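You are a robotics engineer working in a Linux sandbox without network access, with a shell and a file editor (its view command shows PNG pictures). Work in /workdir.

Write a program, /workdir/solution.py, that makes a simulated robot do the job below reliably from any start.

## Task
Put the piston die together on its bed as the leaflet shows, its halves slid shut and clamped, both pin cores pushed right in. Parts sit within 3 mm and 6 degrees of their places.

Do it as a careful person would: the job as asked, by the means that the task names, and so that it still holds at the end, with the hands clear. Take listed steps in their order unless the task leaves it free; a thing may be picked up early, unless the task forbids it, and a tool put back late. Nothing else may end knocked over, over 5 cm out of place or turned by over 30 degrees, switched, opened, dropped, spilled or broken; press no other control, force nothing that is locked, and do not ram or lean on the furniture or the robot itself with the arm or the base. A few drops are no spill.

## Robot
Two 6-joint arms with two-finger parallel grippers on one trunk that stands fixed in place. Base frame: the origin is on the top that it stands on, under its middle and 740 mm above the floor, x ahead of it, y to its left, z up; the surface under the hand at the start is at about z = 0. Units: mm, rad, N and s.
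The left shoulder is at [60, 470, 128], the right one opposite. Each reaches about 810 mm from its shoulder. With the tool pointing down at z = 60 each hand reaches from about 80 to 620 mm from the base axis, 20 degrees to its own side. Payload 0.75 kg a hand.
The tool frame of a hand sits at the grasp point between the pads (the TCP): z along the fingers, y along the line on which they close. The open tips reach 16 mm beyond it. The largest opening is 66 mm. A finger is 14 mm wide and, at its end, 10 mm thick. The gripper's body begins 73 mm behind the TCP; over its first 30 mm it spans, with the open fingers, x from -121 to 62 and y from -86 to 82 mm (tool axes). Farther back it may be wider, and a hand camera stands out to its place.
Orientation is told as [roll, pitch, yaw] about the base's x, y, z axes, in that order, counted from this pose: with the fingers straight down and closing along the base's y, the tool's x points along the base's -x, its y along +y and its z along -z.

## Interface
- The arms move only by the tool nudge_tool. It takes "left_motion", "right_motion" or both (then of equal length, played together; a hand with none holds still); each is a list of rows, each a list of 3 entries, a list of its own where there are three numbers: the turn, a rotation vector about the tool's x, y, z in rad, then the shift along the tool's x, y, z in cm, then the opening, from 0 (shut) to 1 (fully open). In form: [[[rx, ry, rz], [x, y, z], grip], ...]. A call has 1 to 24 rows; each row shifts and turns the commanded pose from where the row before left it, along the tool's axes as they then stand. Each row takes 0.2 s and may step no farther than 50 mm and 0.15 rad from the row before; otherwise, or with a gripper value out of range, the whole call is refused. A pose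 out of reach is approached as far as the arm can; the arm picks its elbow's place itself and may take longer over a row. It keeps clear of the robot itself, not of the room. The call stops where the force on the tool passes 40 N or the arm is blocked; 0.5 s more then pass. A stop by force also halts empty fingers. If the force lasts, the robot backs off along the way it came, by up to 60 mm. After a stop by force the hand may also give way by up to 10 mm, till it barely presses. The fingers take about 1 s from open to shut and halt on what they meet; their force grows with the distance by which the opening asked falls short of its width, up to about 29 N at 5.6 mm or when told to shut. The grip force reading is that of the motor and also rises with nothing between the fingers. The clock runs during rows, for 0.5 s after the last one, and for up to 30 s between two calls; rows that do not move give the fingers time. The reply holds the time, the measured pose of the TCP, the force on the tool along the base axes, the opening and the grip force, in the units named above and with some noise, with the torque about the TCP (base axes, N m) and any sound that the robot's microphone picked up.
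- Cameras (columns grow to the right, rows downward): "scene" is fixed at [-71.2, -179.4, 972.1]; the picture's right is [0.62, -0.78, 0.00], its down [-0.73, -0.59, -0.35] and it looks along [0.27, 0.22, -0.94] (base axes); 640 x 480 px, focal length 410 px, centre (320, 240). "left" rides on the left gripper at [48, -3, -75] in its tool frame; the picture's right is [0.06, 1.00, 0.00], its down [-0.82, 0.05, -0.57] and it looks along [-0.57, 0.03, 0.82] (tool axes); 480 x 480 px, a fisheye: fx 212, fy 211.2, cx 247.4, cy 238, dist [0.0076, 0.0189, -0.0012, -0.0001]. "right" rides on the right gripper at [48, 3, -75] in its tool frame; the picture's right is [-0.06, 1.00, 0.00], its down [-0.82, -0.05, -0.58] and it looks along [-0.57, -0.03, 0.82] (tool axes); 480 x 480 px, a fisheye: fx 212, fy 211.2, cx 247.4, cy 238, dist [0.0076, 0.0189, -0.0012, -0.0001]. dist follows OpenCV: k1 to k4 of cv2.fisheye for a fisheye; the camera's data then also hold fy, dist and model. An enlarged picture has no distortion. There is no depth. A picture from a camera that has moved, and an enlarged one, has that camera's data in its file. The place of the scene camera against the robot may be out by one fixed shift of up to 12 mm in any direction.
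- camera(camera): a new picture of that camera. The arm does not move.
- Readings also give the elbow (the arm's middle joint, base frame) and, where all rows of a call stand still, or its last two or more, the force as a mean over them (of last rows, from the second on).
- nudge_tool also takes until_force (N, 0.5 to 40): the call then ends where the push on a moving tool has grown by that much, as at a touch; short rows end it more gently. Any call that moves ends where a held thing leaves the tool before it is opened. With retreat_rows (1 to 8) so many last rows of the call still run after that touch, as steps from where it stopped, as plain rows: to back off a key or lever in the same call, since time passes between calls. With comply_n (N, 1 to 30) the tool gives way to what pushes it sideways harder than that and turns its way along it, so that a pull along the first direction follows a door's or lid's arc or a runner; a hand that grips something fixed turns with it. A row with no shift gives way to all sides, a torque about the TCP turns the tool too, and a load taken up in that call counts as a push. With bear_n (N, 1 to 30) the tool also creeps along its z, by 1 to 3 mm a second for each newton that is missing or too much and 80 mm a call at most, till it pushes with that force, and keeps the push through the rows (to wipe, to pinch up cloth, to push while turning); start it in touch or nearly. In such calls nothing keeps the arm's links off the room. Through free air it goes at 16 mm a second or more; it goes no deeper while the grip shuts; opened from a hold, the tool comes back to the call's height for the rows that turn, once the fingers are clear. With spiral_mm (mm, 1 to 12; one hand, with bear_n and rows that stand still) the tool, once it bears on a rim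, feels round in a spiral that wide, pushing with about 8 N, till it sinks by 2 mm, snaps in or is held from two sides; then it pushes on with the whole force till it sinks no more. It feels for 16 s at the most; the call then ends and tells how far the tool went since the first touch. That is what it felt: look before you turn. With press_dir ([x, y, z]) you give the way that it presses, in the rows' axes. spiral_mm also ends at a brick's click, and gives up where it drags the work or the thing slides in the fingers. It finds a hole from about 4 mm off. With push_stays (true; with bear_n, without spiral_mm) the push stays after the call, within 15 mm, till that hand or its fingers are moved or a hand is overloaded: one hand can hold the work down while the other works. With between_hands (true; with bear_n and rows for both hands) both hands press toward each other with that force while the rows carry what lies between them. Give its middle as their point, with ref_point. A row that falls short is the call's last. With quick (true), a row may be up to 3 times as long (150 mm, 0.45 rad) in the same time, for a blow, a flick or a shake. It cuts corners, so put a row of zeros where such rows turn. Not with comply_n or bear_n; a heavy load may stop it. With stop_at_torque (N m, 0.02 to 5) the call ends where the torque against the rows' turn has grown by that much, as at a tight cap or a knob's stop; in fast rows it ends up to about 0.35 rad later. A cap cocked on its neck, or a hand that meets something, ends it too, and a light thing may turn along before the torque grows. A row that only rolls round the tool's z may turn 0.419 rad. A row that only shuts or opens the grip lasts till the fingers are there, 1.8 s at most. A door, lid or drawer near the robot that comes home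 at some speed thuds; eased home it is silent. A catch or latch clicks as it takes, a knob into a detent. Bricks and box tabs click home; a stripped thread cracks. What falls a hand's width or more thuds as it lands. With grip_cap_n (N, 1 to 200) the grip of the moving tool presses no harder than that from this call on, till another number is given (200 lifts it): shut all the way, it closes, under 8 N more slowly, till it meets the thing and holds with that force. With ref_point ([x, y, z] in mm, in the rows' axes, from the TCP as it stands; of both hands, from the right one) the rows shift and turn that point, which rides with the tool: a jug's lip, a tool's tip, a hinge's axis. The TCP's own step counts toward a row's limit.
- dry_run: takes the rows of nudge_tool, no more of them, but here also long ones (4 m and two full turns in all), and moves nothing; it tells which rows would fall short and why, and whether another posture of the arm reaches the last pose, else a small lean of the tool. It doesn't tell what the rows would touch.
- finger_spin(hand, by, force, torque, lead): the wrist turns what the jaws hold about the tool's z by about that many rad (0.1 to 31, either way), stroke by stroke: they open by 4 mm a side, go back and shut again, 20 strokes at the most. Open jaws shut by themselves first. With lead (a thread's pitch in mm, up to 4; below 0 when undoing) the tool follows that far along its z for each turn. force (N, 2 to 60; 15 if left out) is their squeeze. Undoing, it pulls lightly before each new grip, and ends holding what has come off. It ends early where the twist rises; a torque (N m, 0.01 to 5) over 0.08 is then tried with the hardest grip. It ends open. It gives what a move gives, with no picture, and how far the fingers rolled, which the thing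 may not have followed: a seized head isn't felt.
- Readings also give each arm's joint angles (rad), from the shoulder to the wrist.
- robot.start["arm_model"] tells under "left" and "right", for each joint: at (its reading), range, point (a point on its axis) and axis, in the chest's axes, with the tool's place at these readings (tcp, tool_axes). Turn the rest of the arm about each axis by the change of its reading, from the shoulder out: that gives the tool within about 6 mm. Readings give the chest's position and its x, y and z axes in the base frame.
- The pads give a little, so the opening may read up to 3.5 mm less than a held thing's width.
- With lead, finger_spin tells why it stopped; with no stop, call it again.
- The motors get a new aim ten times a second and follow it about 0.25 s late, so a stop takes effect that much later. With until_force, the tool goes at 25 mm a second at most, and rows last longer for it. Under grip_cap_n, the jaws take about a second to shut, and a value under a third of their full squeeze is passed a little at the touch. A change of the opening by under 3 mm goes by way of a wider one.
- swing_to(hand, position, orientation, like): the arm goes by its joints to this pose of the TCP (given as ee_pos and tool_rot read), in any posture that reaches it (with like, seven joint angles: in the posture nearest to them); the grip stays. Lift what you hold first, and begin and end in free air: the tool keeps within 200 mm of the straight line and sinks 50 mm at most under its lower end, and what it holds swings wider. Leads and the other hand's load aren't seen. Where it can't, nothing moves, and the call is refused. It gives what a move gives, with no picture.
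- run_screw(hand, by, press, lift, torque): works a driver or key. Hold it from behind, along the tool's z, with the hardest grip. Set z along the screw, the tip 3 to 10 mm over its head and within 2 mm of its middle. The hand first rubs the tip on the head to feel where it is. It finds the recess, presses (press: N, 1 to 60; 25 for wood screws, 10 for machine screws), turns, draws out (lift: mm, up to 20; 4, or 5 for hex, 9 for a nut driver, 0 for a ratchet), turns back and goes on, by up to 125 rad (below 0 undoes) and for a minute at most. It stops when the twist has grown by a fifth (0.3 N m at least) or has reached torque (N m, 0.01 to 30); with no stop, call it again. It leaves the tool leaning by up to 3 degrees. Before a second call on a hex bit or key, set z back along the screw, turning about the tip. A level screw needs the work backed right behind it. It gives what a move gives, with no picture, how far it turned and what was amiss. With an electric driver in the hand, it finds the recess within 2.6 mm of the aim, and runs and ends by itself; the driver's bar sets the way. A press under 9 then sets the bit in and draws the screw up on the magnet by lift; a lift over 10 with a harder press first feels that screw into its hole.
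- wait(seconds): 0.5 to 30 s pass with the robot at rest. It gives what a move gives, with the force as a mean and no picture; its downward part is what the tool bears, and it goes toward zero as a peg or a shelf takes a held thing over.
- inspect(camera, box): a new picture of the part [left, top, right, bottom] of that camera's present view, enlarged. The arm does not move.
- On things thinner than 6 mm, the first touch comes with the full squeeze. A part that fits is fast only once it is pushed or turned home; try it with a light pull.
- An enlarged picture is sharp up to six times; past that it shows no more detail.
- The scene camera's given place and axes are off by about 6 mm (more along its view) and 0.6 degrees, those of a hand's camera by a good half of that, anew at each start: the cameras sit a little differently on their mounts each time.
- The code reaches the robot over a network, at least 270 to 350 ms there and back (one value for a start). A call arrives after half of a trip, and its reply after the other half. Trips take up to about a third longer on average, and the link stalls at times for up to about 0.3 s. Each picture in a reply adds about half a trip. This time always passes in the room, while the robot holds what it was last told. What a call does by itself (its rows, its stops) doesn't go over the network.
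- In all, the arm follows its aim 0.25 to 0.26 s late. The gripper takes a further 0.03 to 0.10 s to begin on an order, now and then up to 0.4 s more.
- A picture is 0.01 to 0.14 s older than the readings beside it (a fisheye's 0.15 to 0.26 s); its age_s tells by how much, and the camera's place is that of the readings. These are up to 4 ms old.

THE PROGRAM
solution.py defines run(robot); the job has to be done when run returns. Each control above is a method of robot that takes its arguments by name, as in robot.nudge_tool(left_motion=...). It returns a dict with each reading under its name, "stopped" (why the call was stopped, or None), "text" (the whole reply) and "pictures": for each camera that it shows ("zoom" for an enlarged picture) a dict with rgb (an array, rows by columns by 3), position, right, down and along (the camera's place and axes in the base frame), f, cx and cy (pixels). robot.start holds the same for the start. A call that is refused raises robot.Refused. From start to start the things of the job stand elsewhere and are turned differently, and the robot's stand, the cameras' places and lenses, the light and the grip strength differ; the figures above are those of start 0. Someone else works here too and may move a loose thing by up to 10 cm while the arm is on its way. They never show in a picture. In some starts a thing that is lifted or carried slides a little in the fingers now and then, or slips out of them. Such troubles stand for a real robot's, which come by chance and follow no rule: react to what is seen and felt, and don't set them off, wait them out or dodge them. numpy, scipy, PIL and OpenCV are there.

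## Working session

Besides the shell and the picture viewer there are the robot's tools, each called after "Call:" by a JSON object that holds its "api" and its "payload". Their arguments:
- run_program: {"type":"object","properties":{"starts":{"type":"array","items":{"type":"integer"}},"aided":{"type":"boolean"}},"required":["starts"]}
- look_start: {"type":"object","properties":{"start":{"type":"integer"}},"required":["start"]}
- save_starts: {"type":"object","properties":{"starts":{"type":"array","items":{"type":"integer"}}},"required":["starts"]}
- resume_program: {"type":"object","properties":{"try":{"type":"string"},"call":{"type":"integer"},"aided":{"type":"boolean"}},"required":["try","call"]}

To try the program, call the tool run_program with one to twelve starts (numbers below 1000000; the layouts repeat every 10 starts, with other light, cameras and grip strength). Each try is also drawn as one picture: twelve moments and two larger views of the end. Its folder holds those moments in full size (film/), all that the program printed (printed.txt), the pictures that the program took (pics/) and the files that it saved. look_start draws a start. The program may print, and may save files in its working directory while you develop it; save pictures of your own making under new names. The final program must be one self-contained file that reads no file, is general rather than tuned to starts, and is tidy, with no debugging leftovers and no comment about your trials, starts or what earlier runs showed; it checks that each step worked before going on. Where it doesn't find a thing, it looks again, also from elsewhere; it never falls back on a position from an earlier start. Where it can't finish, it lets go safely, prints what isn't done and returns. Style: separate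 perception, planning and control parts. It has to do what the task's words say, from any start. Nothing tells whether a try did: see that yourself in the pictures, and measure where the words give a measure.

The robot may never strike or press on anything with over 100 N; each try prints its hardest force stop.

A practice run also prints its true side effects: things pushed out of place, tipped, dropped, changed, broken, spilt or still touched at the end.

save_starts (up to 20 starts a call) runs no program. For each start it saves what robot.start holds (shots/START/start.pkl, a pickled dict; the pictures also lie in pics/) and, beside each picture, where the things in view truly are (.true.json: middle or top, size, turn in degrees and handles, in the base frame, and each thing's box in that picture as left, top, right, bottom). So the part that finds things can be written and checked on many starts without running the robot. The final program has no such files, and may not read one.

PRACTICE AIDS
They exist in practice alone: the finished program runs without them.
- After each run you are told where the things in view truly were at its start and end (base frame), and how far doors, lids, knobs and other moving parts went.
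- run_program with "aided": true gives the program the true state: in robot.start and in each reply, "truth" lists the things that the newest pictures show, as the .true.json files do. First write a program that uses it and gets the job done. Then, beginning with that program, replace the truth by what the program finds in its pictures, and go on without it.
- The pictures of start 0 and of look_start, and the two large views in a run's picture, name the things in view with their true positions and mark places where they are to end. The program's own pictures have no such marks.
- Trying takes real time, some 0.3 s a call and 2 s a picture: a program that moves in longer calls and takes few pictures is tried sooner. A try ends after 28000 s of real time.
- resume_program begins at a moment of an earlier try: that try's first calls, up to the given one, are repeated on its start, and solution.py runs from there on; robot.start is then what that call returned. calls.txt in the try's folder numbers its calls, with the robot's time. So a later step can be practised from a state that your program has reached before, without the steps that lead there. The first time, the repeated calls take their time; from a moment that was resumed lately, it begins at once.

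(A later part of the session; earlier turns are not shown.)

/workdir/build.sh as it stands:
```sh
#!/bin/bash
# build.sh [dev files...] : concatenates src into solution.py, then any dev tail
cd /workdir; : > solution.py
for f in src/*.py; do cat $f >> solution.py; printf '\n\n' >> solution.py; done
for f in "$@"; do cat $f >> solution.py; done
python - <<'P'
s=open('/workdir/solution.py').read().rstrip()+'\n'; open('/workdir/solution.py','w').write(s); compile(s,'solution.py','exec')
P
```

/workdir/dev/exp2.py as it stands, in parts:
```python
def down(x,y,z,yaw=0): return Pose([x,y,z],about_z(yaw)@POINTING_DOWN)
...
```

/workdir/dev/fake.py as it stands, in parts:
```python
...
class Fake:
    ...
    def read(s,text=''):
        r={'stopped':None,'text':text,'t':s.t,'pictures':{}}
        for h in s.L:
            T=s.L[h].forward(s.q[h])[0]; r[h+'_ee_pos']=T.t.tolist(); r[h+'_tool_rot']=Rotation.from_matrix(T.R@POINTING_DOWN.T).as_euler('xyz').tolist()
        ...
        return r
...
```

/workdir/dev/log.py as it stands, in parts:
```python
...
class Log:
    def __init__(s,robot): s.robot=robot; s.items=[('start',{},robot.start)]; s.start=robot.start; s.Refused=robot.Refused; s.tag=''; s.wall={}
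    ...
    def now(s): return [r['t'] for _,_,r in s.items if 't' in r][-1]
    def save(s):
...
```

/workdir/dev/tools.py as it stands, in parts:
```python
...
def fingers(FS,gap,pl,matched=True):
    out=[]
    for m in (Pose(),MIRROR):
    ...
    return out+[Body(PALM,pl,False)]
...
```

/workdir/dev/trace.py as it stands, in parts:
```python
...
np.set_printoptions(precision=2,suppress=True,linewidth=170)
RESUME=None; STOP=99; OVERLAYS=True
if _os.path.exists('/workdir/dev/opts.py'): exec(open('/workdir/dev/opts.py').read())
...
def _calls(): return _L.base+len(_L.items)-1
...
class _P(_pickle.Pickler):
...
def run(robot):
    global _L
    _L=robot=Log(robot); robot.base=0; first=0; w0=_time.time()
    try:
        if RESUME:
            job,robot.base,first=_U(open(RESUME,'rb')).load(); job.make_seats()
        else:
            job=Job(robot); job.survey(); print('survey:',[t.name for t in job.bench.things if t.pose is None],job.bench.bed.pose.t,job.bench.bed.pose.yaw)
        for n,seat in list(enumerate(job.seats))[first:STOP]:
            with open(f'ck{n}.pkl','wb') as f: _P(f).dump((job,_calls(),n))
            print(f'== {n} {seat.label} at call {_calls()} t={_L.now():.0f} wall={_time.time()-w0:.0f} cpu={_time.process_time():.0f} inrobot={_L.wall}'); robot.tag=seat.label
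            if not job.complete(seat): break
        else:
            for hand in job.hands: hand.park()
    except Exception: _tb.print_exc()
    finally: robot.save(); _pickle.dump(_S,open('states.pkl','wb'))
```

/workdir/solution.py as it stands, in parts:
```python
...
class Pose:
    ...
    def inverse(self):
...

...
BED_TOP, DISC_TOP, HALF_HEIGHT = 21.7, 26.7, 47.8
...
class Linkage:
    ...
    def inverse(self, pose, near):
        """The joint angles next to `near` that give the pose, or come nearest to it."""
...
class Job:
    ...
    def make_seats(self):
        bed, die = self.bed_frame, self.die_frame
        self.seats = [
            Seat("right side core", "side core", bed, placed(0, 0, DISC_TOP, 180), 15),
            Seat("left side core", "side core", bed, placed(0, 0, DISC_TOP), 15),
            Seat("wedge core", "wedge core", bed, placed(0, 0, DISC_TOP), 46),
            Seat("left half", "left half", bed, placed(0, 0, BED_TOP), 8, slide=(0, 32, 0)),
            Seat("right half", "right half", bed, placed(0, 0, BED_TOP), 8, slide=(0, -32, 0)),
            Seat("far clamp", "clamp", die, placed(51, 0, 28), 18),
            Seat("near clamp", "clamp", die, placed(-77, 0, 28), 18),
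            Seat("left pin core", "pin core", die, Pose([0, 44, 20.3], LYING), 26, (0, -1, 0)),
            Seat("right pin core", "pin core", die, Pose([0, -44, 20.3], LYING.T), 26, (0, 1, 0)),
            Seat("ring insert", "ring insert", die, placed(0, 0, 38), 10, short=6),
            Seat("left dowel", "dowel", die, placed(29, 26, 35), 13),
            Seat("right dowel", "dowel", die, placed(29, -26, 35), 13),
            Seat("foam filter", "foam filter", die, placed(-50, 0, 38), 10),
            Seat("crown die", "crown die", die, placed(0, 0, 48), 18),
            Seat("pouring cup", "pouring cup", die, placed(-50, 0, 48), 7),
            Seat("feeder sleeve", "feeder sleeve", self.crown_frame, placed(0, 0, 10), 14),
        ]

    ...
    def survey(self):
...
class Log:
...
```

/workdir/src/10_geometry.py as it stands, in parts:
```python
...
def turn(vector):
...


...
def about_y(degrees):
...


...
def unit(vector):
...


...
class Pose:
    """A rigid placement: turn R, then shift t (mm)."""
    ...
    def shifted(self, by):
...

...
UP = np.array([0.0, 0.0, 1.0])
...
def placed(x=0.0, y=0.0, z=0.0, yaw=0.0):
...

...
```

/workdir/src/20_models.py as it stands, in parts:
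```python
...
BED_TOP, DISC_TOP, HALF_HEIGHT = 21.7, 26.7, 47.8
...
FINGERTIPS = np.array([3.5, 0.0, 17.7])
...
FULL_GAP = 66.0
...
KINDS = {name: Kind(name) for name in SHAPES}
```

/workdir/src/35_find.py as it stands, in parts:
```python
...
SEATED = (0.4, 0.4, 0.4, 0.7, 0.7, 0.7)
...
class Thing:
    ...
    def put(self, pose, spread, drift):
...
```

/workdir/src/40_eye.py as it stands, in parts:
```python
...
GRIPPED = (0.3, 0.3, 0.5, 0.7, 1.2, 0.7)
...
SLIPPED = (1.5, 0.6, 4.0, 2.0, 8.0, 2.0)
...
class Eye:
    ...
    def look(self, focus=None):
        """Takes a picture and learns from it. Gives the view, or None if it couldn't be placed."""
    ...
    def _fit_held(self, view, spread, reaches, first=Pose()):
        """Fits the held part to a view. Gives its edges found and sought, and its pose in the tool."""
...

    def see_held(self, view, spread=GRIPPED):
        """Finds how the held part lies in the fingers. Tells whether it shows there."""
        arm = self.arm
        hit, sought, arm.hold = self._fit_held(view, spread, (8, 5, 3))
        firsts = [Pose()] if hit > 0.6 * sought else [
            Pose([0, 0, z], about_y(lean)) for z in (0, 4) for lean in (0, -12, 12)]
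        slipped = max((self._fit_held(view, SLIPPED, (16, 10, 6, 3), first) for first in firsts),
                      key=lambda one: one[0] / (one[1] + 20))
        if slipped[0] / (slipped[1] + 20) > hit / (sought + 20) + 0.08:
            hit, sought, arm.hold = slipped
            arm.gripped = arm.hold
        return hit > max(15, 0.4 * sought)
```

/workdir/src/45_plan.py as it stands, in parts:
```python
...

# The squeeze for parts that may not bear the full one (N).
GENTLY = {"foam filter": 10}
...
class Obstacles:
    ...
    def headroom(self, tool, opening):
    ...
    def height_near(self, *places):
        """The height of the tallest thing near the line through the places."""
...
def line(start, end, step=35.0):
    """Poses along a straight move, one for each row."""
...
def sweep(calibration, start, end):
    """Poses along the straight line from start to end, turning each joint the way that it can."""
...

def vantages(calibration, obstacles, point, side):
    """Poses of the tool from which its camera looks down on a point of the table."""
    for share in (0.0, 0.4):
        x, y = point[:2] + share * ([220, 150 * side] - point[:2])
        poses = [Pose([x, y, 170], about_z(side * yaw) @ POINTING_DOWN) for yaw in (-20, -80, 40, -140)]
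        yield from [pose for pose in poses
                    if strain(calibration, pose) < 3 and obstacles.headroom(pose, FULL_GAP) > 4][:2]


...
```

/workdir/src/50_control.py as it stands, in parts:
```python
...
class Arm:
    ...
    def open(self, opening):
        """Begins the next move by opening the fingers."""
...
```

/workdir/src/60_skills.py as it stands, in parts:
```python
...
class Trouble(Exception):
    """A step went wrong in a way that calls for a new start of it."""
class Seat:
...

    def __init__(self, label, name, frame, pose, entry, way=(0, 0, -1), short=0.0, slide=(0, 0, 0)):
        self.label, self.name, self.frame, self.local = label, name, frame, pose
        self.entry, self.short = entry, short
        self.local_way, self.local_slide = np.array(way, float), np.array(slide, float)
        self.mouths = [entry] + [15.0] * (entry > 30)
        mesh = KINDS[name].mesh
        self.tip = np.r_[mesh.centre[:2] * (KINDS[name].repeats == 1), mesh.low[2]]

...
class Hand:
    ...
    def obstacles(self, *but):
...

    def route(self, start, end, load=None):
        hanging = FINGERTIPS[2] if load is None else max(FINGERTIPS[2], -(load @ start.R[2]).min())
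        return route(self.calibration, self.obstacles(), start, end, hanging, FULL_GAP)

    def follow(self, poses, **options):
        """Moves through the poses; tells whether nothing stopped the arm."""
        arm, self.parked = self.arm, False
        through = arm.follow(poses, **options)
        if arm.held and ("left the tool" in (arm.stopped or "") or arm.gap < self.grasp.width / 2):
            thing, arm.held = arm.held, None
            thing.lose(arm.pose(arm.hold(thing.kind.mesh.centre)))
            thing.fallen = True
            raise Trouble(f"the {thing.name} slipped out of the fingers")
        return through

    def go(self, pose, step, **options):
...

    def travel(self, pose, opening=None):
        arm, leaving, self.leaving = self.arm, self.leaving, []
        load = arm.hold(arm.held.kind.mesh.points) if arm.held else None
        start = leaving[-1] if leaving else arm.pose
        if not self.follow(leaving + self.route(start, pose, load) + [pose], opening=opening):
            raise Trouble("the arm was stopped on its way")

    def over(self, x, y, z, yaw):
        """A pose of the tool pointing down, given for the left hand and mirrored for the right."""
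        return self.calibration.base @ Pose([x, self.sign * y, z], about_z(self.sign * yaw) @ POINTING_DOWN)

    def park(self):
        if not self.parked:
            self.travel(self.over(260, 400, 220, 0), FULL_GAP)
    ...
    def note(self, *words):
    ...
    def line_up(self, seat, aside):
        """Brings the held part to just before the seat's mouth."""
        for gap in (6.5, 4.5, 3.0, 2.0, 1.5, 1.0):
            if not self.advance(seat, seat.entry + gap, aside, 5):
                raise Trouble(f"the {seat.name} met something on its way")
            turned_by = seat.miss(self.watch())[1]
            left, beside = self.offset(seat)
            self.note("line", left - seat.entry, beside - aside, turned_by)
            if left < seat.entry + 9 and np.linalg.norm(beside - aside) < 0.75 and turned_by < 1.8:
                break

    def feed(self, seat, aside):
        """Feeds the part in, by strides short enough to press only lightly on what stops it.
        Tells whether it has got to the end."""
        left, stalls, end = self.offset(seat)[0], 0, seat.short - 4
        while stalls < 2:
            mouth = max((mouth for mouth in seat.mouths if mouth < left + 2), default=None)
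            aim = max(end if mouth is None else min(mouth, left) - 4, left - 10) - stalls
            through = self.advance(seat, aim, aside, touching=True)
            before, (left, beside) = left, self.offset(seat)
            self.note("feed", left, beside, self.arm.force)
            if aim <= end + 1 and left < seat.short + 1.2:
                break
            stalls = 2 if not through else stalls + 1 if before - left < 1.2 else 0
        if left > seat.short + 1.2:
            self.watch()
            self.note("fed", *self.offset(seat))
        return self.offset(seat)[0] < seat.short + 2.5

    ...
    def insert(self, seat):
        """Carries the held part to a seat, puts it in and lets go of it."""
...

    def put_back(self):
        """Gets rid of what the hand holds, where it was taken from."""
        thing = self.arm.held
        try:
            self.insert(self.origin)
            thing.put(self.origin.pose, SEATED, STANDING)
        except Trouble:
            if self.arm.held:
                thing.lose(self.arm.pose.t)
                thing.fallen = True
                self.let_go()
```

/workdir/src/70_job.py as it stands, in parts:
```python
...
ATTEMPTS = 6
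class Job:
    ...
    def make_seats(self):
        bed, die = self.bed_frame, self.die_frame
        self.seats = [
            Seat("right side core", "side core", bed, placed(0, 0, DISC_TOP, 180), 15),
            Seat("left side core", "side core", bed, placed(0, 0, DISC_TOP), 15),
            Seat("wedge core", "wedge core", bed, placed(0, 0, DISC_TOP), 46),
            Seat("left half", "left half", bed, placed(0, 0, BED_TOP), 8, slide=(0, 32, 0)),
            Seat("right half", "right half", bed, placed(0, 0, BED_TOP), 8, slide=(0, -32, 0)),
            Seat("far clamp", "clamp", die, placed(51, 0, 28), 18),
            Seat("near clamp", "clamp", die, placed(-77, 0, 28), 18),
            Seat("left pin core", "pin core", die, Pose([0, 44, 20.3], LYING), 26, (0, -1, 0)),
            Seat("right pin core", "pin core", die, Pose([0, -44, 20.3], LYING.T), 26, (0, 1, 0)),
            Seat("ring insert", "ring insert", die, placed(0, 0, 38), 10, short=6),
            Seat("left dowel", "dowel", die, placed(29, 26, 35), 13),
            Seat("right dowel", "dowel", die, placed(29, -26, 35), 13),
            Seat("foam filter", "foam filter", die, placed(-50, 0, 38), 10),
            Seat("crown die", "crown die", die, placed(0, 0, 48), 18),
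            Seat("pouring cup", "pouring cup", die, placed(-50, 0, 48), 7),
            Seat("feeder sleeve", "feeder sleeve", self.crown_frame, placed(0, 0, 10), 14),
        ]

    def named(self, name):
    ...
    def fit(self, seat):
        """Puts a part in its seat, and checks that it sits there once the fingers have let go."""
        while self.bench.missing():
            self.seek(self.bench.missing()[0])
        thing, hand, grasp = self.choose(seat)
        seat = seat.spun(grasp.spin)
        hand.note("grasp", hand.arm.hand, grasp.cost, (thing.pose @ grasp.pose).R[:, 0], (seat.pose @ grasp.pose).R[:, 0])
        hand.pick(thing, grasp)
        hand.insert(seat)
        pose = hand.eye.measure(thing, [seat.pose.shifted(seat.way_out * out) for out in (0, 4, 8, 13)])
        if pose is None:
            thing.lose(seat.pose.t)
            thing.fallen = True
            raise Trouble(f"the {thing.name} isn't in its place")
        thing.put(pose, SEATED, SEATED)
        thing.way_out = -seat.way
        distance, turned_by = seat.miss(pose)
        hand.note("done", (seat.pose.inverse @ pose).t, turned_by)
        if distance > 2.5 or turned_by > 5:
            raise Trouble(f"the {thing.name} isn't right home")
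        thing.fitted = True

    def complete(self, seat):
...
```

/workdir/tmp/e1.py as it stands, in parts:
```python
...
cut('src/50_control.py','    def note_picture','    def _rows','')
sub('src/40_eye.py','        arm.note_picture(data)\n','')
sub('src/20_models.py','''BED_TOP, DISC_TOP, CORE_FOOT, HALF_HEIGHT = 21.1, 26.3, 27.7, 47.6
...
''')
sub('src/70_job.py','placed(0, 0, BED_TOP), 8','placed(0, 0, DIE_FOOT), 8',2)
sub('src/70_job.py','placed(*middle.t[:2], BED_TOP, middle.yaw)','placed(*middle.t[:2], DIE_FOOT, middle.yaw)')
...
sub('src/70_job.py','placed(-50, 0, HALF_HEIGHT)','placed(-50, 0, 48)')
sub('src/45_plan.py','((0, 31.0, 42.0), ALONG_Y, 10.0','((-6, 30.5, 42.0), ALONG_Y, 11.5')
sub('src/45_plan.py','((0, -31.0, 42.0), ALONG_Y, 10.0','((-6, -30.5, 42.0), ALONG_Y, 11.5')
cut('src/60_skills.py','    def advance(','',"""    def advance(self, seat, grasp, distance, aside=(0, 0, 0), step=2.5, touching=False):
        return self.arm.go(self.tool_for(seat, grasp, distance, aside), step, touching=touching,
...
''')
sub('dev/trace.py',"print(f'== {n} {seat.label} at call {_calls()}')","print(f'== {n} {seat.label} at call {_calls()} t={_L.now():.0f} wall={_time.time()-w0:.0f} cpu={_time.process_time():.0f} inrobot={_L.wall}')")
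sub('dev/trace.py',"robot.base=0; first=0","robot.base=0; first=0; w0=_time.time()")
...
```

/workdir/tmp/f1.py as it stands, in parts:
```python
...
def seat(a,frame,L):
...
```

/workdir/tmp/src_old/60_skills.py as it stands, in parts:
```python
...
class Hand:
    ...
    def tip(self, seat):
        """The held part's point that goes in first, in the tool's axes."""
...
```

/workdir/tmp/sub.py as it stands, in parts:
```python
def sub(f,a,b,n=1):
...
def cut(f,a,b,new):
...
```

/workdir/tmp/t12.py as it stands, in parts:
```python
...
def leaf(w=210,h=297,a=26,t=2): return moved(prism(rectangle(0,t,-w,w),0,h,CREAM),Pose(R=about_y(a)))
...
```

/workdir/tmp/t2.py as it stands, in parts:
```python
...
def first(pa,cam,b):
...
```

```bash
cd /workdir/tmp && python - <<'P'
from sub import *
# held-part fit: keep the old hold when nothing fits
cut('src/40_eye.py','    def see_held(',None,'''    def see_held(self, view, spread=GRIPPED):
        """Finds how the held part lies in the fingers. Tells whether it shows there."""
        arm = self.arm
        hit, sought, hold = self._fit_held(view, spread, (8, 5, 3))
        firsts = [Pose()] if hit > 0.6 * sought else [placed(yaw=-4), placed(yaw=4)] + [
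            Pose([0, 0, z], about_y(lean)) for z in (0, 4) for lean in (0, -12, 12)]
        slipped = max((self._fit_held(view, SLIPPED, (16, 10, 6, 3), first) for first in firsts),
                      key=lambda one: one[0] / (one[1] + 20))
        if slipped[0] / (slipped[1] + 20) > max(hit / (sought + 20) + 0.08, 0.42):
            hit, sought, hold = slipped
            arm.gripped = hold
        shows = hit > max(15, 0.4 * sought)
        arm.hold = hold if shows else arm.hold
        return shows
''')
sub('src/45_plan.py','''# The squeeze for parts''','''# How far apart the fingertips stand to press on the rim of a hollow part.
RIMS = {"ring insert": 46, "crown die": 31, "pouring cup": 38, "feeder sleeve": 20}

# The squeeze for parts''')
cut('src/45_plan.py','def route(','def vantages','''def routes(calibration, obstacles, start, end, hanging):
    """Ways from start to end: up, over the things and round the tall obstacles, and down.
    Those with room to spare come first."""
    middle = np.array([220.0, np.clip((start.t[1] + end.t[1]) / 2, -220, 220), 0.0])
    out = np.array([220.0, np.clip(start.t[1], -260, 260), 0.0])
    back = np.array([220.0, np.clip(end.t[1], -260, 260), 0.0])
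    cramped = []
    for stops in ([], [Pose(middle, start.R)], [Pose(middle, end.R)], [Pose(out, start.R), Pose(back, end.R)],
                  [Pose(middle, start.R), Pose(middle, end.R)]):
        corners = [start] + stops + [end]
        height = obstacles.height_near(*(corner.t for corner in corners)) + hanging + 25
        corners = [corner.shifted(UP * max(0.0, height - corner.t[2])) for corner in corners]
        over = [pose for here, there in zip(corners, corners[1:]) for pose in sweep(calibration, here, there)]
        room = min(obstacles.headroom(pose, FULL_GAP) for pose in over)
        poses = line(start, corners[0], 25) + over + line(corners[-1], end, 20)
        if room > min(8, *(obstacles.headroom(corners[k], FULL_GAP) - 1 for k in (0, -1))):
            yield poses
        else:
            cramped.append((room, poses))
    yield from (poses for _, poses in sorted(cramped, key=lambda one: -one[0]))


''')
cut('src/60_skills.py','    def route(','    def follow(','''    def routes(self, start, end):
        arm = self.arm
        load = arm.hold(arm.held.kind.mesh.points) if arm.held else np.zeros((1, 3))
        hanging = max(FINGERTIPS[2], -(load @ start.R[2]).min())
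        return routes(self.calibration, self.obstacles(), start, end, hanging)

    def route(self, start, end):
        return next(self.routes(start, end))

''')
cut('src/60_skills.py','    def travel(','    def over(','''    def travel(self, pose, opening=None):
        """Goes to a pose clear of everything; by another way, if the arm can't take the first."""
        arm, leaving, self.leaving = self.arm, self.leaving, []
        poses = leaving + self.route(leaving[-1] if leaving else arm.pose, pose)
        for _ in range(3):
            if self.follow(poses + [pose], opening=opening):
                return
            poses = next(filter(arm.can_follow, self.routes(arm.pose, pose)), None)
            if poses is None:
                break
        raise Trouble("the arm was stopped on its way")

''')
sub('src/60_skills.py','''            if aim <= end + 1 and left < seat.short + 1.2:''','''            if left < seat.short + 1.2 and (seat.short or aim <= end + 1):''')
sub('src/60_skills.py','''    def put_back(self):''','''    def press(self, seat, proud):
        """Pushes a part that stands so far out of its seat home with the fingertips."""
        arm, way, R = self.arm, seat.way, self.arm.pose.R
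        if abs(way[2]) < 0.5:
            R = turn(np.cross(R[:, 2], unit(0.5 * way - UP))) @ R
        corner = FINGERTIPS + [5 * np.sign(round(way @ R[:, 0], 1)), 0, 0]
        top = seat.pose(np.r_[seat.tip[:2], KINDS[seat.name].mesh.high[2]])

        def at(back, rise=0.0):
            return Pose(top - back * way + rise * UP - R @ corner, R)

        ready, above = at(proud + 6), at(proud + 6, 18)
        arm.open(RIMS.get(seat.name, 5))
        self.follow(line(arm.pose, above, 12) + line(above, ready, 6), fine=(corner, way))
        self.eye.look(top)
        for beyond in (3, 7):
            self.go(at(-beyond), 3, touching=True, fine=(corner, way))
            self.note("pressed", (top - arm.pose(corner)), arm.force)
            if (top - arm.pose(corner)) @ way < 1.0:
                break
        self.follow([at(0), at(4), at(6, 4), at(6, 12)], touching=True)
        self.follow([at(6, 22)], opening=max(arm.opening, 30))

    def put_back(self):''')
sub('src/60_skills.py',"def __init__(self, label, name, frame, pose, entry, way=(0, 0, -1), short=0.0, slide=(0, 0, 0)):","def __init__(self, label, name, frame, pose, entry, play=0.8, way=(0, 0, -1), short=0.0, slide=(0, 0, 0)):")
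sub('src/60_skills.py',"self.entry, self.short = entry, short","self.entry, self.play, self.short = entry, play, short")
sub('src/60_skills.py',"np.linalg.norm(beside - aside) < 0.75","np.linalg.norm(beside - aside) < seat.play")
sub('src/70_job.py','placed(0, 0, DISC_TOP, 180), 15)','placed(0, 0, DISC_TOP, 180), 15, 1.0)')
sub('src/70_job.py','placed(0, 0, DISC_TOP), 15)','placed(0, 0, DISC_TOP), 15, 1.0)')
sub('src/70_job.py','placed(0, 0, DISC_TOP), 46)','placed(0, 0, DISC_TOP), 46, 1.0)')
sub('src/70_job.py','8, slide=','8, 1.1, slide=',2)
sub('src/70_job.py','28), 18)','28), 18, 1.4)',2)
sub('src/70_job.py','26, (0, -1, 0))','26, way=(0, -1, 0), short=4)')
sub('src/70_job.py','26, (0, 1, 0))','26, way=(0, 1, 0), short=4)')
sub('src/70_job.py','''        hand.insert(seat)
        pose =''','''        hand.insert(seat)
        if seat.short:
            hand.press(seat, seat.short + 1)
        pose =''')
cut('dev/trace.py',"            with open(f'ck{n}.pkl'","        else:\n            for hand",'''            if n in SKIP: continue
            with open(f'ck{n}.pkl','wb') as f: _P(f).dump((job,_calls(),n))
            print(f'== {n} {seat.label} at call {_calls()} t={_L.now():.0f} wall={_time.time()-w0:.0f} cpu={_time.process_time():.0f}'); robot.tag=seat.label
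            if not job.complete(seat):
                if not GO_ON: break
                t=[t for t in job.named(seat.name) if not t.fitted][0]; t.put(seat.pose,SEATED,SEATED); t.fitted=True
''')
sub('dev/trace.py','RESUME=None; STOP=99; OVERLAYS=True','RESUME=None; STOP=99; OVERLAYS=False; SKIP=(); GO_ON=False')
sub('dev/trace.py',"    finally: robot.save()","    finally: print('end',_L.now(),_time.time()-w0,_L.wall); robot.save()")
P
cd /workdir; cat > dev/opts.py <<'P'
SKIP=(0,1,2,8); GO_ON=True; ATTEMPTS=1
P
./build.sh dev/log.py dev/trace.py; cat dev/truth.py
```

```text
import json,pickle
MESH={k:Mesh(v) for k,v in SHAPES.items()}
def true_poses(start,T=None):
    T=T or json.load(open(f'/workdir/shots/{start%10}/pics/000_scene.true.json'))['things']; dy=T[2]['centre'][1]-320; out=[]
    out.append(('bed',placed(210,dy)))
    for n,p in (('core rack',placed(275,320+dy)),('pin rack',placed(170,286+dy)),('pin rack',placed(170,-286+dy,0,180)),('dowel rack',placed(230,-385+dy))):
        out.append((n,p)); out+=[(k,p@s) for k,s in SEATS[n]]
    for t in T:
        n=t['name']; x,y,z=t['centre']; yaw=t['yaw']+90
        if n=='left die half': out.append(('left half',placed(x,y,0,yaw)@Pose([12,-22,0])))
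        elif n=='right die half': out.append(('right half',placed(x,y,0,yaw)@Pose([12,22,0])))
        elif n=='die clamp': out.append(('clamp',placed(x,y,0,yaw)))
        elif n=='crown die': out.append((n,placed(x,y,0,yaw)@Pose([-5,0,0])))
        elif n in SHAPES and n not in('side core','wedge core','pin core','dowel'): out.append((n,placed(x,y,0,yaw)))
    return out
def grip_bodies(gap,pl,off=Pose(),matched=False):
    out=[]
    for m in (Pose(),MIRROR):
        o=off@m@Pose([0,gap/2,0]); out+=[Body(FINGER,pl,matched,o),Body(KNUCKLE,pl,False,o)]
    return out+[Body(PALM,pl,False,off)]
```

```bash
cd /workdir && cat > dev/smoke.py <<'P'
"""smoke.py START FIRST LAST [python code]: runs seats FIRST..LAST-1 on the fake; earlier parts are teleported."""
import sys,os,time
exec(compile(open('/workdir/solution.py').read(),'solution.py','exec')); exec(open('/workdir/dev/truth.py').read()); exec(open('/workdir/dev/fake.py').read())
os.makedirs('/tmp/fake'+sys.argv[1],exist_ok=True); os.chdir('/tmp/fake'+sys.argv[1]); t0=time.time(); F=Fake(int(sys.argv[1])); first,last=int(sys.argv[2]),int(sys.argv[3])
_L=robot=Log(F); robot.base=0; job=Job(robot); job.survey(); BED=F.things[0][1]; ATTEMPTS=4
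def true_seat(seat): return BED@{'bed_frame':Pose(),'die_frame':placed(0,0,BED_TOP),'crown_frame':placed(0,0,BED_TOP+48)}[seat.frame.__name__]@seat.local
for seat in job.seats[:first]:
    t=[t for t in job.named(seat.name) if not t.fitted][0]; th=min([x for x in F.things if x[0]==seat.name],key=lambda x:np.linalg.norm(x[1].t-t.pose.t))
    th[1]=true_seat(seat); t.put(seat.pose,SEATED,SEATED); t.fitted=True
def hook(s,h,what,th=None):
    if what=='release':
        for seat in job.seats:
            P=true_seat(seat); d=th[1].t-P.t
            if seat.name==th[0] and np.linalg.norm(d)<9:
                rep=KINDS[th[0]].repeats; th[1]=P@placed(yaw=round((P.inverse@th[1]).yaw/180)*180 if rep==2 else 0); print('FAKE seated from',d); return
        th[1]=th[1].shifted([0,0,max(0,-th[1](KINDS[th[0]].points)[:,2].min())]); print('FAKE released at',th[1].t,th[1].tilt)
F.hook=hook
if len(sys.argv)>4: exec(sys.argv[4])
for n,seat in list(enumerate(job.seats))[first:last]:
    print('==',n,seat.label,_calls(),f'cpu={time.process_time():.0f}'); print(job.complete(seat))
print('sim',F.t,'real',time.time()-t0)
P
export OMP_NUM_THREADS=1; (timeout 500 python dev/smoke.py 9 7 12 > /tmp/s1.txt 2>&1 &) ; timeout 500 python dev/smoke.py 3 12 16 > /tmp/s2.txt 2>&1; sleep 20; cat /tmp/s1.txt /tmp/s2.txt
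```

```text
== 7 left pin core 16 cpu=43
  [41] grasp left 4.45 [-0.  1. -0.] [0.01 1.   0.  ]
  [46] at grasp [-0.04 -0.12  0.02]
  [54] line 6.25 [ 0.08 -0.    0.31] 0.07
  [55] feed 22.14 [ 0.   -0.    0.28] [0 0 0]
  [56] feed 12.00 [ 0.01 -0.    0.42] [0 0 0]
  [57] feed 1.84 [ 0.02 -0.    0.58] [0 0 0]
FAKE seated from [0.11 1.9  0.51]
  [61] pressed [0.11 3.01 0.54] [0 0 0]
    judge [0.76 0.97]
  [64] done [-0.16  0.1   0.21] 0.11
True
== 8 right pin core 64 cpu=69
  [66] grasp right 4.59 [-0.01 -1.   -0.01] [-0.01 -1.    0.  ]
  [71] at grasp [0.02 0.01 0.  ]
  [79] line 6.32 [ 0.09 -0.    0.37] 0.07
  [80] feed 22.20 [ 0.01 -0.    0.28] [0 0 0]
  [81] feed 12.06 [ 0.02 -0.    0.42] [0 0 0]
  [82] feed 1.90 [ 0.03 -0.    0.58] [0 0 0]
FAKE seated from [ 0.12 -1.93  0.41]
  [86] pressed [ 0.01 -3.15 -0.14] [0 0 0]
    judge [0.91 0.98]
  [89] done [-0.14 -0.07  0.11] 0.07
True
== 9 ring insert 89 cpu=88
  [91] grasp left 11.06 [-0.25  0.97  0.  ] [-0.25  0.97  0.  ]
  [97] at grasp [-0.02  0.03 -0.02]
  [99] look failed
  [99] held True  [ 0.04 -0.   -0.  ] [ 0.01  0.02 -2.28] 51.97801482501937
  [105] line 6.58 [0.16 0.03 0.  ] 0.03
  [106] feed 6.64 [0.16 0.04 0.  ] [0 0 0]
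FAKE seated from [0.17 0.01 6.65]
  [110] pressed [ 0.03 -0.65  7.73] [0 0 0]
    judge [0.82 0.96]
  [113] done [-0.06 -0.07  0.03] 0.21
True
== 10 left dowel 113 cpu=120
  [115] grasp right 4.33 [ 0.49 -0.87  0.  ] [-0.7   0.71  0.  ]
  [121] at grasp [ 0.12 -0.   -0.04]
  [129] line 6.63 [ 0.22 -0.07  0.  ] 0.08
  [130] feed 9.67 [ 0.11 -0.04  0.  ] [0 0 0]
  [131] feed -0.29 [ 0.03 -0.01 -0.  ] [0 0 0]
  [132] feed -3.96 [ 0.03 -0.01 -0.  ] [0 0 0]
FAKE seated from [ 0.24 -0.2  -4.57]
    judge [0.75 0.99]
  [134] done [ 0.01 -0.04  0.08] 0.06
True
== 11 right dowel 134 cpu=152
  [135] grasp right 4.44 [-0.97 -0.25  0.  ] [-0.87 -0.49  0.  ]
  [140] at grasp [-0.   -0.14  0.04]
  [148] line 6.62 [-0.16  0.1   0.  ] 0.04
  [149] feed 9.68 [-0.16  0.08  0.  ] [0 0 0]
  [150] feed -0.26 [-0.16  0.08  0.  ] [0 0 0]
  [151] feed -3.94 [-0.16  0.07  0.  ] [0 0 0]
FAKE seated from [ 0.07  0.04 -4.38]
    judge [0.82 0.98]
  [153] done [0.02 0.06 0.17] 0.21
True
sim 296.6999999999948 real 193.10658168792725
== 12 foam filter 16 cpu=43
  [18] grasp right 8.73 [ 0.86  0.5  -0.  ] [0.97 0.25 0.  ]
  [25] at grasp [ 0.15  0.12 -0.  ]
  [27] look failed
  [27] held True  [-0.01  0.01 -0.08] [0.05 0.06 2.85] 23.51789737846301
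  [33] line 6.56 [-0.07  0.06  0.  ] 0.05
  [34] feed 6.60 [-0.06  0.02  0.  ] [0 0 0]
  [35] feed -3.35 [-0.05  0.02  0.  ] [0 0 0]
FAKE seated from [-0.16  0.02 -3.43]
    judge [0.98 0.98]
  [37] done [ 0.02  0.07 -0.12] 0.18
True
== 13 crown die 37 cpu=90
  [38] grasp right 5.41 [ 0.4  -0.9  -0.17] [-0.01 -0.98 -0.17]
  [43] at grasp [0.03 0.05 0.09]
  [45] look failed
  [51] line 6.50 [-0.16  0.12  0.  ] 0.07
  [52] feed 14.54 [-0.07  0.03  0.  ] [0 0 0]
  [53] feed 4.57 [ 0.04 -0.01  0.  ] [0 0 0]
  [54] feed -3.97 [ 0.14 -0.05  0.  ] [0 0 0]
FAKE seated from [ 0.01  0.13 -4.  ]
  [56] look failed
    judge [0.79 0.98]
  [56] done [ 0.15 -0.09  0.01] 0.03
True
== 14 pouring cup 56 cpu=126
  [57] grasp right 4.23 [-1.    0.01  0.  ] [-0.25  0.97  0.  ]
  [62] at grasp [-0.08 -0.04  0.04]
  [70] line 6.40 [-0.02 -0.04  0.  ] 0.34
  [71] feed 3.45 [ 0.   -0.02  0.  ] [0 0 0]
  [72] feed -3.92 [ 0.01 -0.02  0.  ] [0 0 0]
FAKE seated from [ 0.19 -0.03 -3.84]
    judge [0.91 0.97]
  [74] done [-0.02 -0.13 -0.09] 0.29
True
== 15 feeder sleeve 74 cpu=162
  [75] grasp right 6.28 [0.95 0.27 0.17] [-0.69  0.7   0.17]
  [82] at grasp [0.19 0.06 0.04]
  [84] look failed
  [91] line 6.56 [ 0.04 -0.11  0.  ] 0.26
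  [92] feed 10.64 [-0.05  0.01  0.  ] [0 0 0]
  [93] feed 0.72 [ 0.14 -0.06 -0.  ] [0 0 0]
  [94] feed -3.90 [ 0.25 -0.11 -0.  ] [0 0 0]
FAKE seated from [ 0.32 -0.04 -3.9 ]
    judge [0.98 0.96]
  [96] done [ 0.05  0.03 -0.21] 0.51
True
sim 193.59999999999818 real 217.1286015510559
```

```bash
cd /workdir && export OMP_NUM_THREADS=1; timeout 500 python dev/smoke.py 9 9 10 "
_f=Arm.follow
def f(s,poses,**k):
    r=_f(s,poses,**k); print('   follow',_calls(),len(poses),s.pose.t,s.pose.t-poses[-1].t,s.way,s.friction.middle*1000,s.friction.width*1000); return r
Arm.follow=f
print([t.name for t in job.bench.missing()])
" 2>&1 | tail -32
```

```text
   follow 19 22 [ 59.83  80.01 171.16] [-0.17  0.01  1.16] [ 1.  1. -1. -1.  1.  1.] [ 0.   -3.63  0.21 -0.65  0.23 -0.2 ] [ 2.3  16.9   8.21  2.72  4.2   3.34]
   follow 22 14 [ 40.27 279.55 167.6 ] [ 0.27 -0.45 -2.4 ] [ 1. -1.  1.  1.  1. -1.] [  0.   -12.91  -0.13   0.14   0.28   0.16] [ 2.3  18.82  8.18  2.8   4.2   3.27]
   follow 25 17 [200.02 330.14 169.7 ] [ 0.02  0.14 -0.3 ] [-1. -1.  1.  1.  1. -1.] [  0.   -13.65  -0.17   0.44   0.29   0.32] [ 2.3  18.84  8.18  2.82  4.2   3.25]
   follow 28 10 [349.68 299.81 172.19] [-0.32 -0.19  2.19] [-1.  1. -1. -1.  1. -1.] [ 0.   -9.48  0.08 -0.04  0.29  0.4 ] [ 2.3  20.18  8.13  2.88  4.2   3.25]
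   follow 31 11 [339.73  90.07 172.49] [-0.27  0.07  2.49] [ 1.  1. -1. -1.  1.  1.] [ 0.   -5.27  0.13 -0.29  0.29  0.07] [ 2.3  20.4   8.13  2.9   4.2   3.15]
   follow 34 10 [199.88 180.34 171.22] [-0.12  0.34  1.22] [ 1. -1.  1. -1. -1.  1.] [ 0.   -2.31 -0.06 -0.29 -0.05 -0.09] [ 2.3  19.82  8.11  2.9   4.26  3.11]
   follow 36 11 [268.36 391.24 219.02] [ 0.77 -0.37 -1.71] [-1. -1. -1. -1.  1. -1.] [ 0.   -9.03  0.08 -0.45  0.12  0.07] [ 2.3  20.06  8.1   2.91  4.28  3.08]
   follow 38 19 [ 59.7  -80.19 172.19] [-0.3  -0.19  2.19] [ 1.  1. -1. -1.  1.  1.] [ 0.    0.45  0.09 -0.52  0.33 -0.4 ] [ 2.3  13.02  8.09  2.63  4.14  3.34]
   follow 40 19 [ 258.97 -405.06  219.85] [ 0.59 -0.09 -1.2 ] [-1.  1. -1.  1.  1. -1.] [ 0.   -4.99  0.09  0.49  0.35  0.2 ] [ 2.3  13.01  8.09  2.67  4.14  3.26]
  [41] grasp left 11.22 [-0.25  0.97  0.  ] [-0.49  0.87  0.  ]
   follow 43 24 [ 20.63 267.74  78.96] [-0.07  0.32 -0.73] [ 1.  1.  1. -1. -1. -1.] [  0.   -11.98  -0.08  -0.53  -0.14   0.2 ] [ 2.3  19.85  8.1   2.91  4.29  3.07]
   follow 45 6 [ 21.17 267.93  31.99] [-0.06  0.06 -0.06] [-1.  1.  1. -1. -1.  1.] [  0.   -12.13  -0.09  -0.56  -0.17   0.02] [ 2.3  19.84  8.1   2.91  4.29  3.03]
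   follow 47 3 [ 21.28 267.82  22.25] [-0.1   0.04 -0.02] [-1.  1.  1. -1. -1.  1.] [  0.   -12.17  -0.09  -0.56  -0.19  -0.06] [ 2.3  19.84  8.1   2.91  4.29  3.01]
  [47] at grasp [ 0.08 -0.09  0.02]
  [49] look failed
  [49] held True  [ 0.04 -0.01 -0.01] [ 0.01  0.01 -1.42] 51.97546444692184
   follow 51 23 [215.2  -10.48 114.58] [ 0.29 -0.06  4.71] [-1.  1.  1.  1. -1. -1.] [ 0.   -2.95 -0.09 -0.01 -0.21  0.17] [ 2.3  19.86  8.1   2.93  4.29  3.  ]
   follow 54 4 [214.65 -10.34  98.48] [0.13 0.03 0.12] [ 1.  1.  1.  1. -1. -1.] [ 0.   -2.81 -0.09 -0.01 -0.21  0.22] [ 2.3  19.86  8.1   2.93  4.29  2.99]
  [55] line 6.50 [ 0.16 -0.01  0.  ] 0.07
   follow 56 4 [214.69 -10.37  88.42] [0.12 0.03 0.06] [ 1.  1.  1.  1. -1. -1.] [ 0.   -2.81 -0.09 -0.01 -0.21  0.22] [ 2.3  19.86  8.1   2.93  4.29  2.99]
  [56] feed 6.56 [0.13 0.03 0.  ] [0 0 0]
FAKE seated from [ 0.14 -0.01  6.66]
   follow 57 5 [214.71 -10.55 129.01] [ 0.02 -0.19  8.58] [ 0. -1. -1.  0.  1.  0.] [ 0.   13.08  0.1  -0.01  0.14  0.22] [ 2.3  19.18  8.09  2.93  4.31  2.99]
   follow 58 4 [214.4   -9.57 100.05] [-0.08  0.57  0.39] [ 0. -1.  1.  0. -1.  0.] [ 0.   13.08 -0.   -0.01 -0.03  0.22] [ 2.3  19.18  8.07  2.93  4.34  2.99]
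   follow 60 6 [214.37  -9.41  76.15] [-0.11  0.73 -7.51] [ 0.  1. -1.  0. -1.  0.] [ 0.   13.08 -0.   -0.01 -0.03  0.22] [ 2.3  19.18  8.07  2.93  4.34  2.99]
  [60] pressed [ 0.19 -1.   10.46] [0 0 0]
   follow 61 4 [214.59 -10.17 104.81] [ 0.11 -0.03  0.15] [ 0. -1. -1.  0.  1.  0.] [ 0.   13.08 -0.   -0.01 -0.03  0.22] [ 2.3  19.18  8.07  2.93  4.34  2.99]
   follow 62 1 [214.58 -10.17 114.81] [ 0.1  -0.03  0.15] [ 0. -1. -1.  0.  1.  0.] [ 0.   13.23  0.03 -0.01  0.04  0.22] [ 2.3  19.17  8.06  2.93  4.35  2.99]
    judge [0.84 0.96]
  [63] done [-0.08 -0.03  0.03] 0.23
True
sim 121.30000000000071 real 79.59965300559998
```

Call:
{"api": "run_program", "payload": {"starts": [9]}}

```text
start 9: the program ran to its end; ended at 1214 s after 488 calls; force stops 2, the hardest at 43 N; side effects: none; picture: runs/025_start9/film.png
truly, at the start (base frame, mm): side core middle [275.0, 371.0, 28.0], turned 90.0 degrees; side core middle [275.0, 269.0, 28.0], turned -90.0 degrees; wedge core middle [275.0, 320.0, 28.0], turned -90.0 degrees; left die half middle [181.0, 186.0, 24.0], turned -81.0 degrees; die clamp middle [11.0, 130.0, 17.0], turned -71.0 degrees; pin core middle [170.0, 286.0, 15.0], turned 0.0 degrees; dowel middle [206.0, -385.0, 19.0], turned -90.0 degrees; right die half middle [211.0, -169.0, 24.0], turned -81.0 degrees; die clamp middle [89.0, 276.0, 17.0], turned -67.0 degrees; pin core middle [170.0, -286.0, 15.0], turned 180.0 degrees; dowel middle [254.0, -385.0, 19.0], turned -90.0 degrees; ring insert middle [14.0, 276.0, 5.0], turned -119.0 degrees; crown die middle [316.0, -291.0, 12.0], turned -115.0 degrees; feeder sleeve middle [70.0, -37.0, 18.0], turned -101.0 degrees; foam filter middle [75.0, -228.0, 9.0],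 turned -90.0 degrees; pouring cup middle [11.0, -238.0, 20.0], turned -77.0 degrees
truly, at the end (base frame, mm): side core middle [275.0, 371.0, 28.0], turned 90.0 degrees; side core middle [275.0, 269.0, 28.0], turned -90.0 degrees; wedge core middle [275.0, 320.0, 28.0], turned -90.0 degrees; left die half middle [197.0, 22.0, 46.0], turned -90.0 degrees; die clamp middle [262.0, -1.0, 67.0], turned 90.0 degrees; pin core middle [210.0, 41.0, 42.0], turned 90.0 degrees; dowel middle [206.0, -385.0, 19.0], turned -90.0 degrees; right die half middle [197.0, -22.0, 46.0], turned -90.0 degrees; die clamp middle [134.0, -1.0, 67.0], turned -90.0 degrees; pin core middle [170.0, -286.0, 15.0], turned 180.0 degrees; dowel middle [254.0, -385.0, 19.0], turned -83.0 degrees; ring insert middle [210.0, 0.0, 65.0], turned -117.0 degrees; crown die middle [215.0, 3.0, 82.0], turned -90.0 degrees; feeder sleeve middle [212.0, 3.0, 98.0], turned 128.0 degrees; foam filter middle [161.0, 0.0, 69.0], turned 85.0 degrees; pouring cup middle [161.0, 0.0, 90.0], turned 0.0 degrees
390] feed 1.22 [-0.38 -0.61  0.  ] [-1.  -2.4  9.6]
  [391] feed 0.57 [-0.46 -0.51  0.  ] [-0.7 -2.9  8.6]
    judge [0.97 0.7 ]
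  [393] done [-0.01  0.2   2.21] 1.29
== 13 crown die at call 393 t=923 wall=1155 cpu=220
  [394] grasp right 2.95 [-0.92  0.39 -0.01] [-1.   -0.03  0.  ]
  [399] at grasp [ 0.5  -0.49  0.47]
  [401] look failed
  [407] line 6.18 [1.22 0.01 0.  ] 0.42
  [409] line 1.91 [ 0.97 -0.87  0.  ] 0.59
  [411] line 1.23 [ 0.4  -0.61  0.  ] 0.82
  [412] feed 14.19 [0.91 0.05 0.  ] [ 1.   0.8 -2.4]
  [413] feed 3.56 [ 0.16 -0.41  0.  ] [ 1.1  0.2 -2.7]
  [414] feed -0.10 [0.26 0.21 0.  ] [1.  1.  6.1]
  [416] look failed
    judge [0.82 0.8 ]
  [416] done [ 0.45  0.16 -0.43] 1.72
== 14 pouring cup at call 416 t=995 wall=1245 cpu=254
  [417] grasp right 2.92 [ 0.87  0.49 -0.  ] [-0.3   0.95  0.  ]
  [424] at grasp [-0.45  0.12 -0.05]
  [426] look failed
  [433] line 6.08 [ 1.41 -0.09  0.  ] 0.19
  [435] line 5.09 [1.29 0.12 0.  ] 0.12
  [437] line 3.22 [0.18 0.16 0.  ] 0.35
  [438] feed 4.09 [0.35 0.44 0.  ] [0.3 0.2 0.7]
  [439] feed 0.87 [0.32 1.18 0.  ] [-0.4 -2.8 14.3]
    judge [0.86 0.77]
  [441] done [ 0.56 -0.19  1.12] 0.21
== 15 feeder sleeve at call 441 t=1082 wall=1328 cpu=285
  [442] grasp right 53.10 [-0.96  0.27  0.01] [0.83 0.55 0.02]
  [447] at grasp [-0.68 -0.4  -0.69]
  [456] line 6.14 [ 1.3  -0.56  0.01] 0.20
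  [458] line 5.14 [ 0.66  1.45 -0.02] 0.86
  [460] line 4.16 [ 0.4  -0.57  0.01] 1.10
  [461] feed 12.28 [ 0.58 -0.22  0.01] [-1.2 -3.4  2.6]
  [462] feed 12.10 [ 0.49  0.32 -0.  ] [-1.8 -2.7  4.3]
  [463] feed 11.46 [ 0.75  1.07 -0.02] [1.9 5.8 1.8]
  [464] fed 11.73 [0.34 0.04 0.  ]
  [468] line 7.44 [-0.04  0.22 -0.01] 0.17
  [469] feed 14.74 [ 0.31  2.22 -0.05] [-0.5 -2.1 -0.1]
  [470] feed 12.66 [-0.36  0.14 -0.01] [-1.1 -4.6  1. ]
  [471] feed 12.54 [-0.37  0.22 -0.01] [-1.9 -7.2  3. ]
  [472] feed 12.27 [-0.07  0.91 -0.02] [1.5 6.3 1.4]
  [473] fed 11.92 [-0.24  0.39 -0.01]
  [477] line 7.29 [-0.33 -0.3   0.  ] 0.09
  [478] feed 14.24 [ 1.15  2.66 -0.05] [-0.7 -4.5  2.6]
  [479] feed 12.26 [ 0.09  0.03 -0.  ] [-1.3 -4.3  2.8]
  [480] feed 12.15 [-0.    0.06 -0.  ] [-1.  -4.8  6.1]
  [481] feed 9.21 [ 0.11  1.05 -0.02] [2.2 7.1 0.8]
  [482] feed 3.12 [-0.17  0.97 -0.02] [2.5 6.2 0.6]
  [483] feed 0.17 [ 0.25  1.49 -0.03] [1.5 4.2 0.1]
    judge [0.97 0.69]
  [485] done [ 0.26  0.15 -0.38] 1.00
end 1213.7 1515.4162638187408 {'swing_to': 1.4, 'nudge_tool': 853.1, 'camera': 47.1, 'dry_run': 78.6, 'inspect': 211.9}
```

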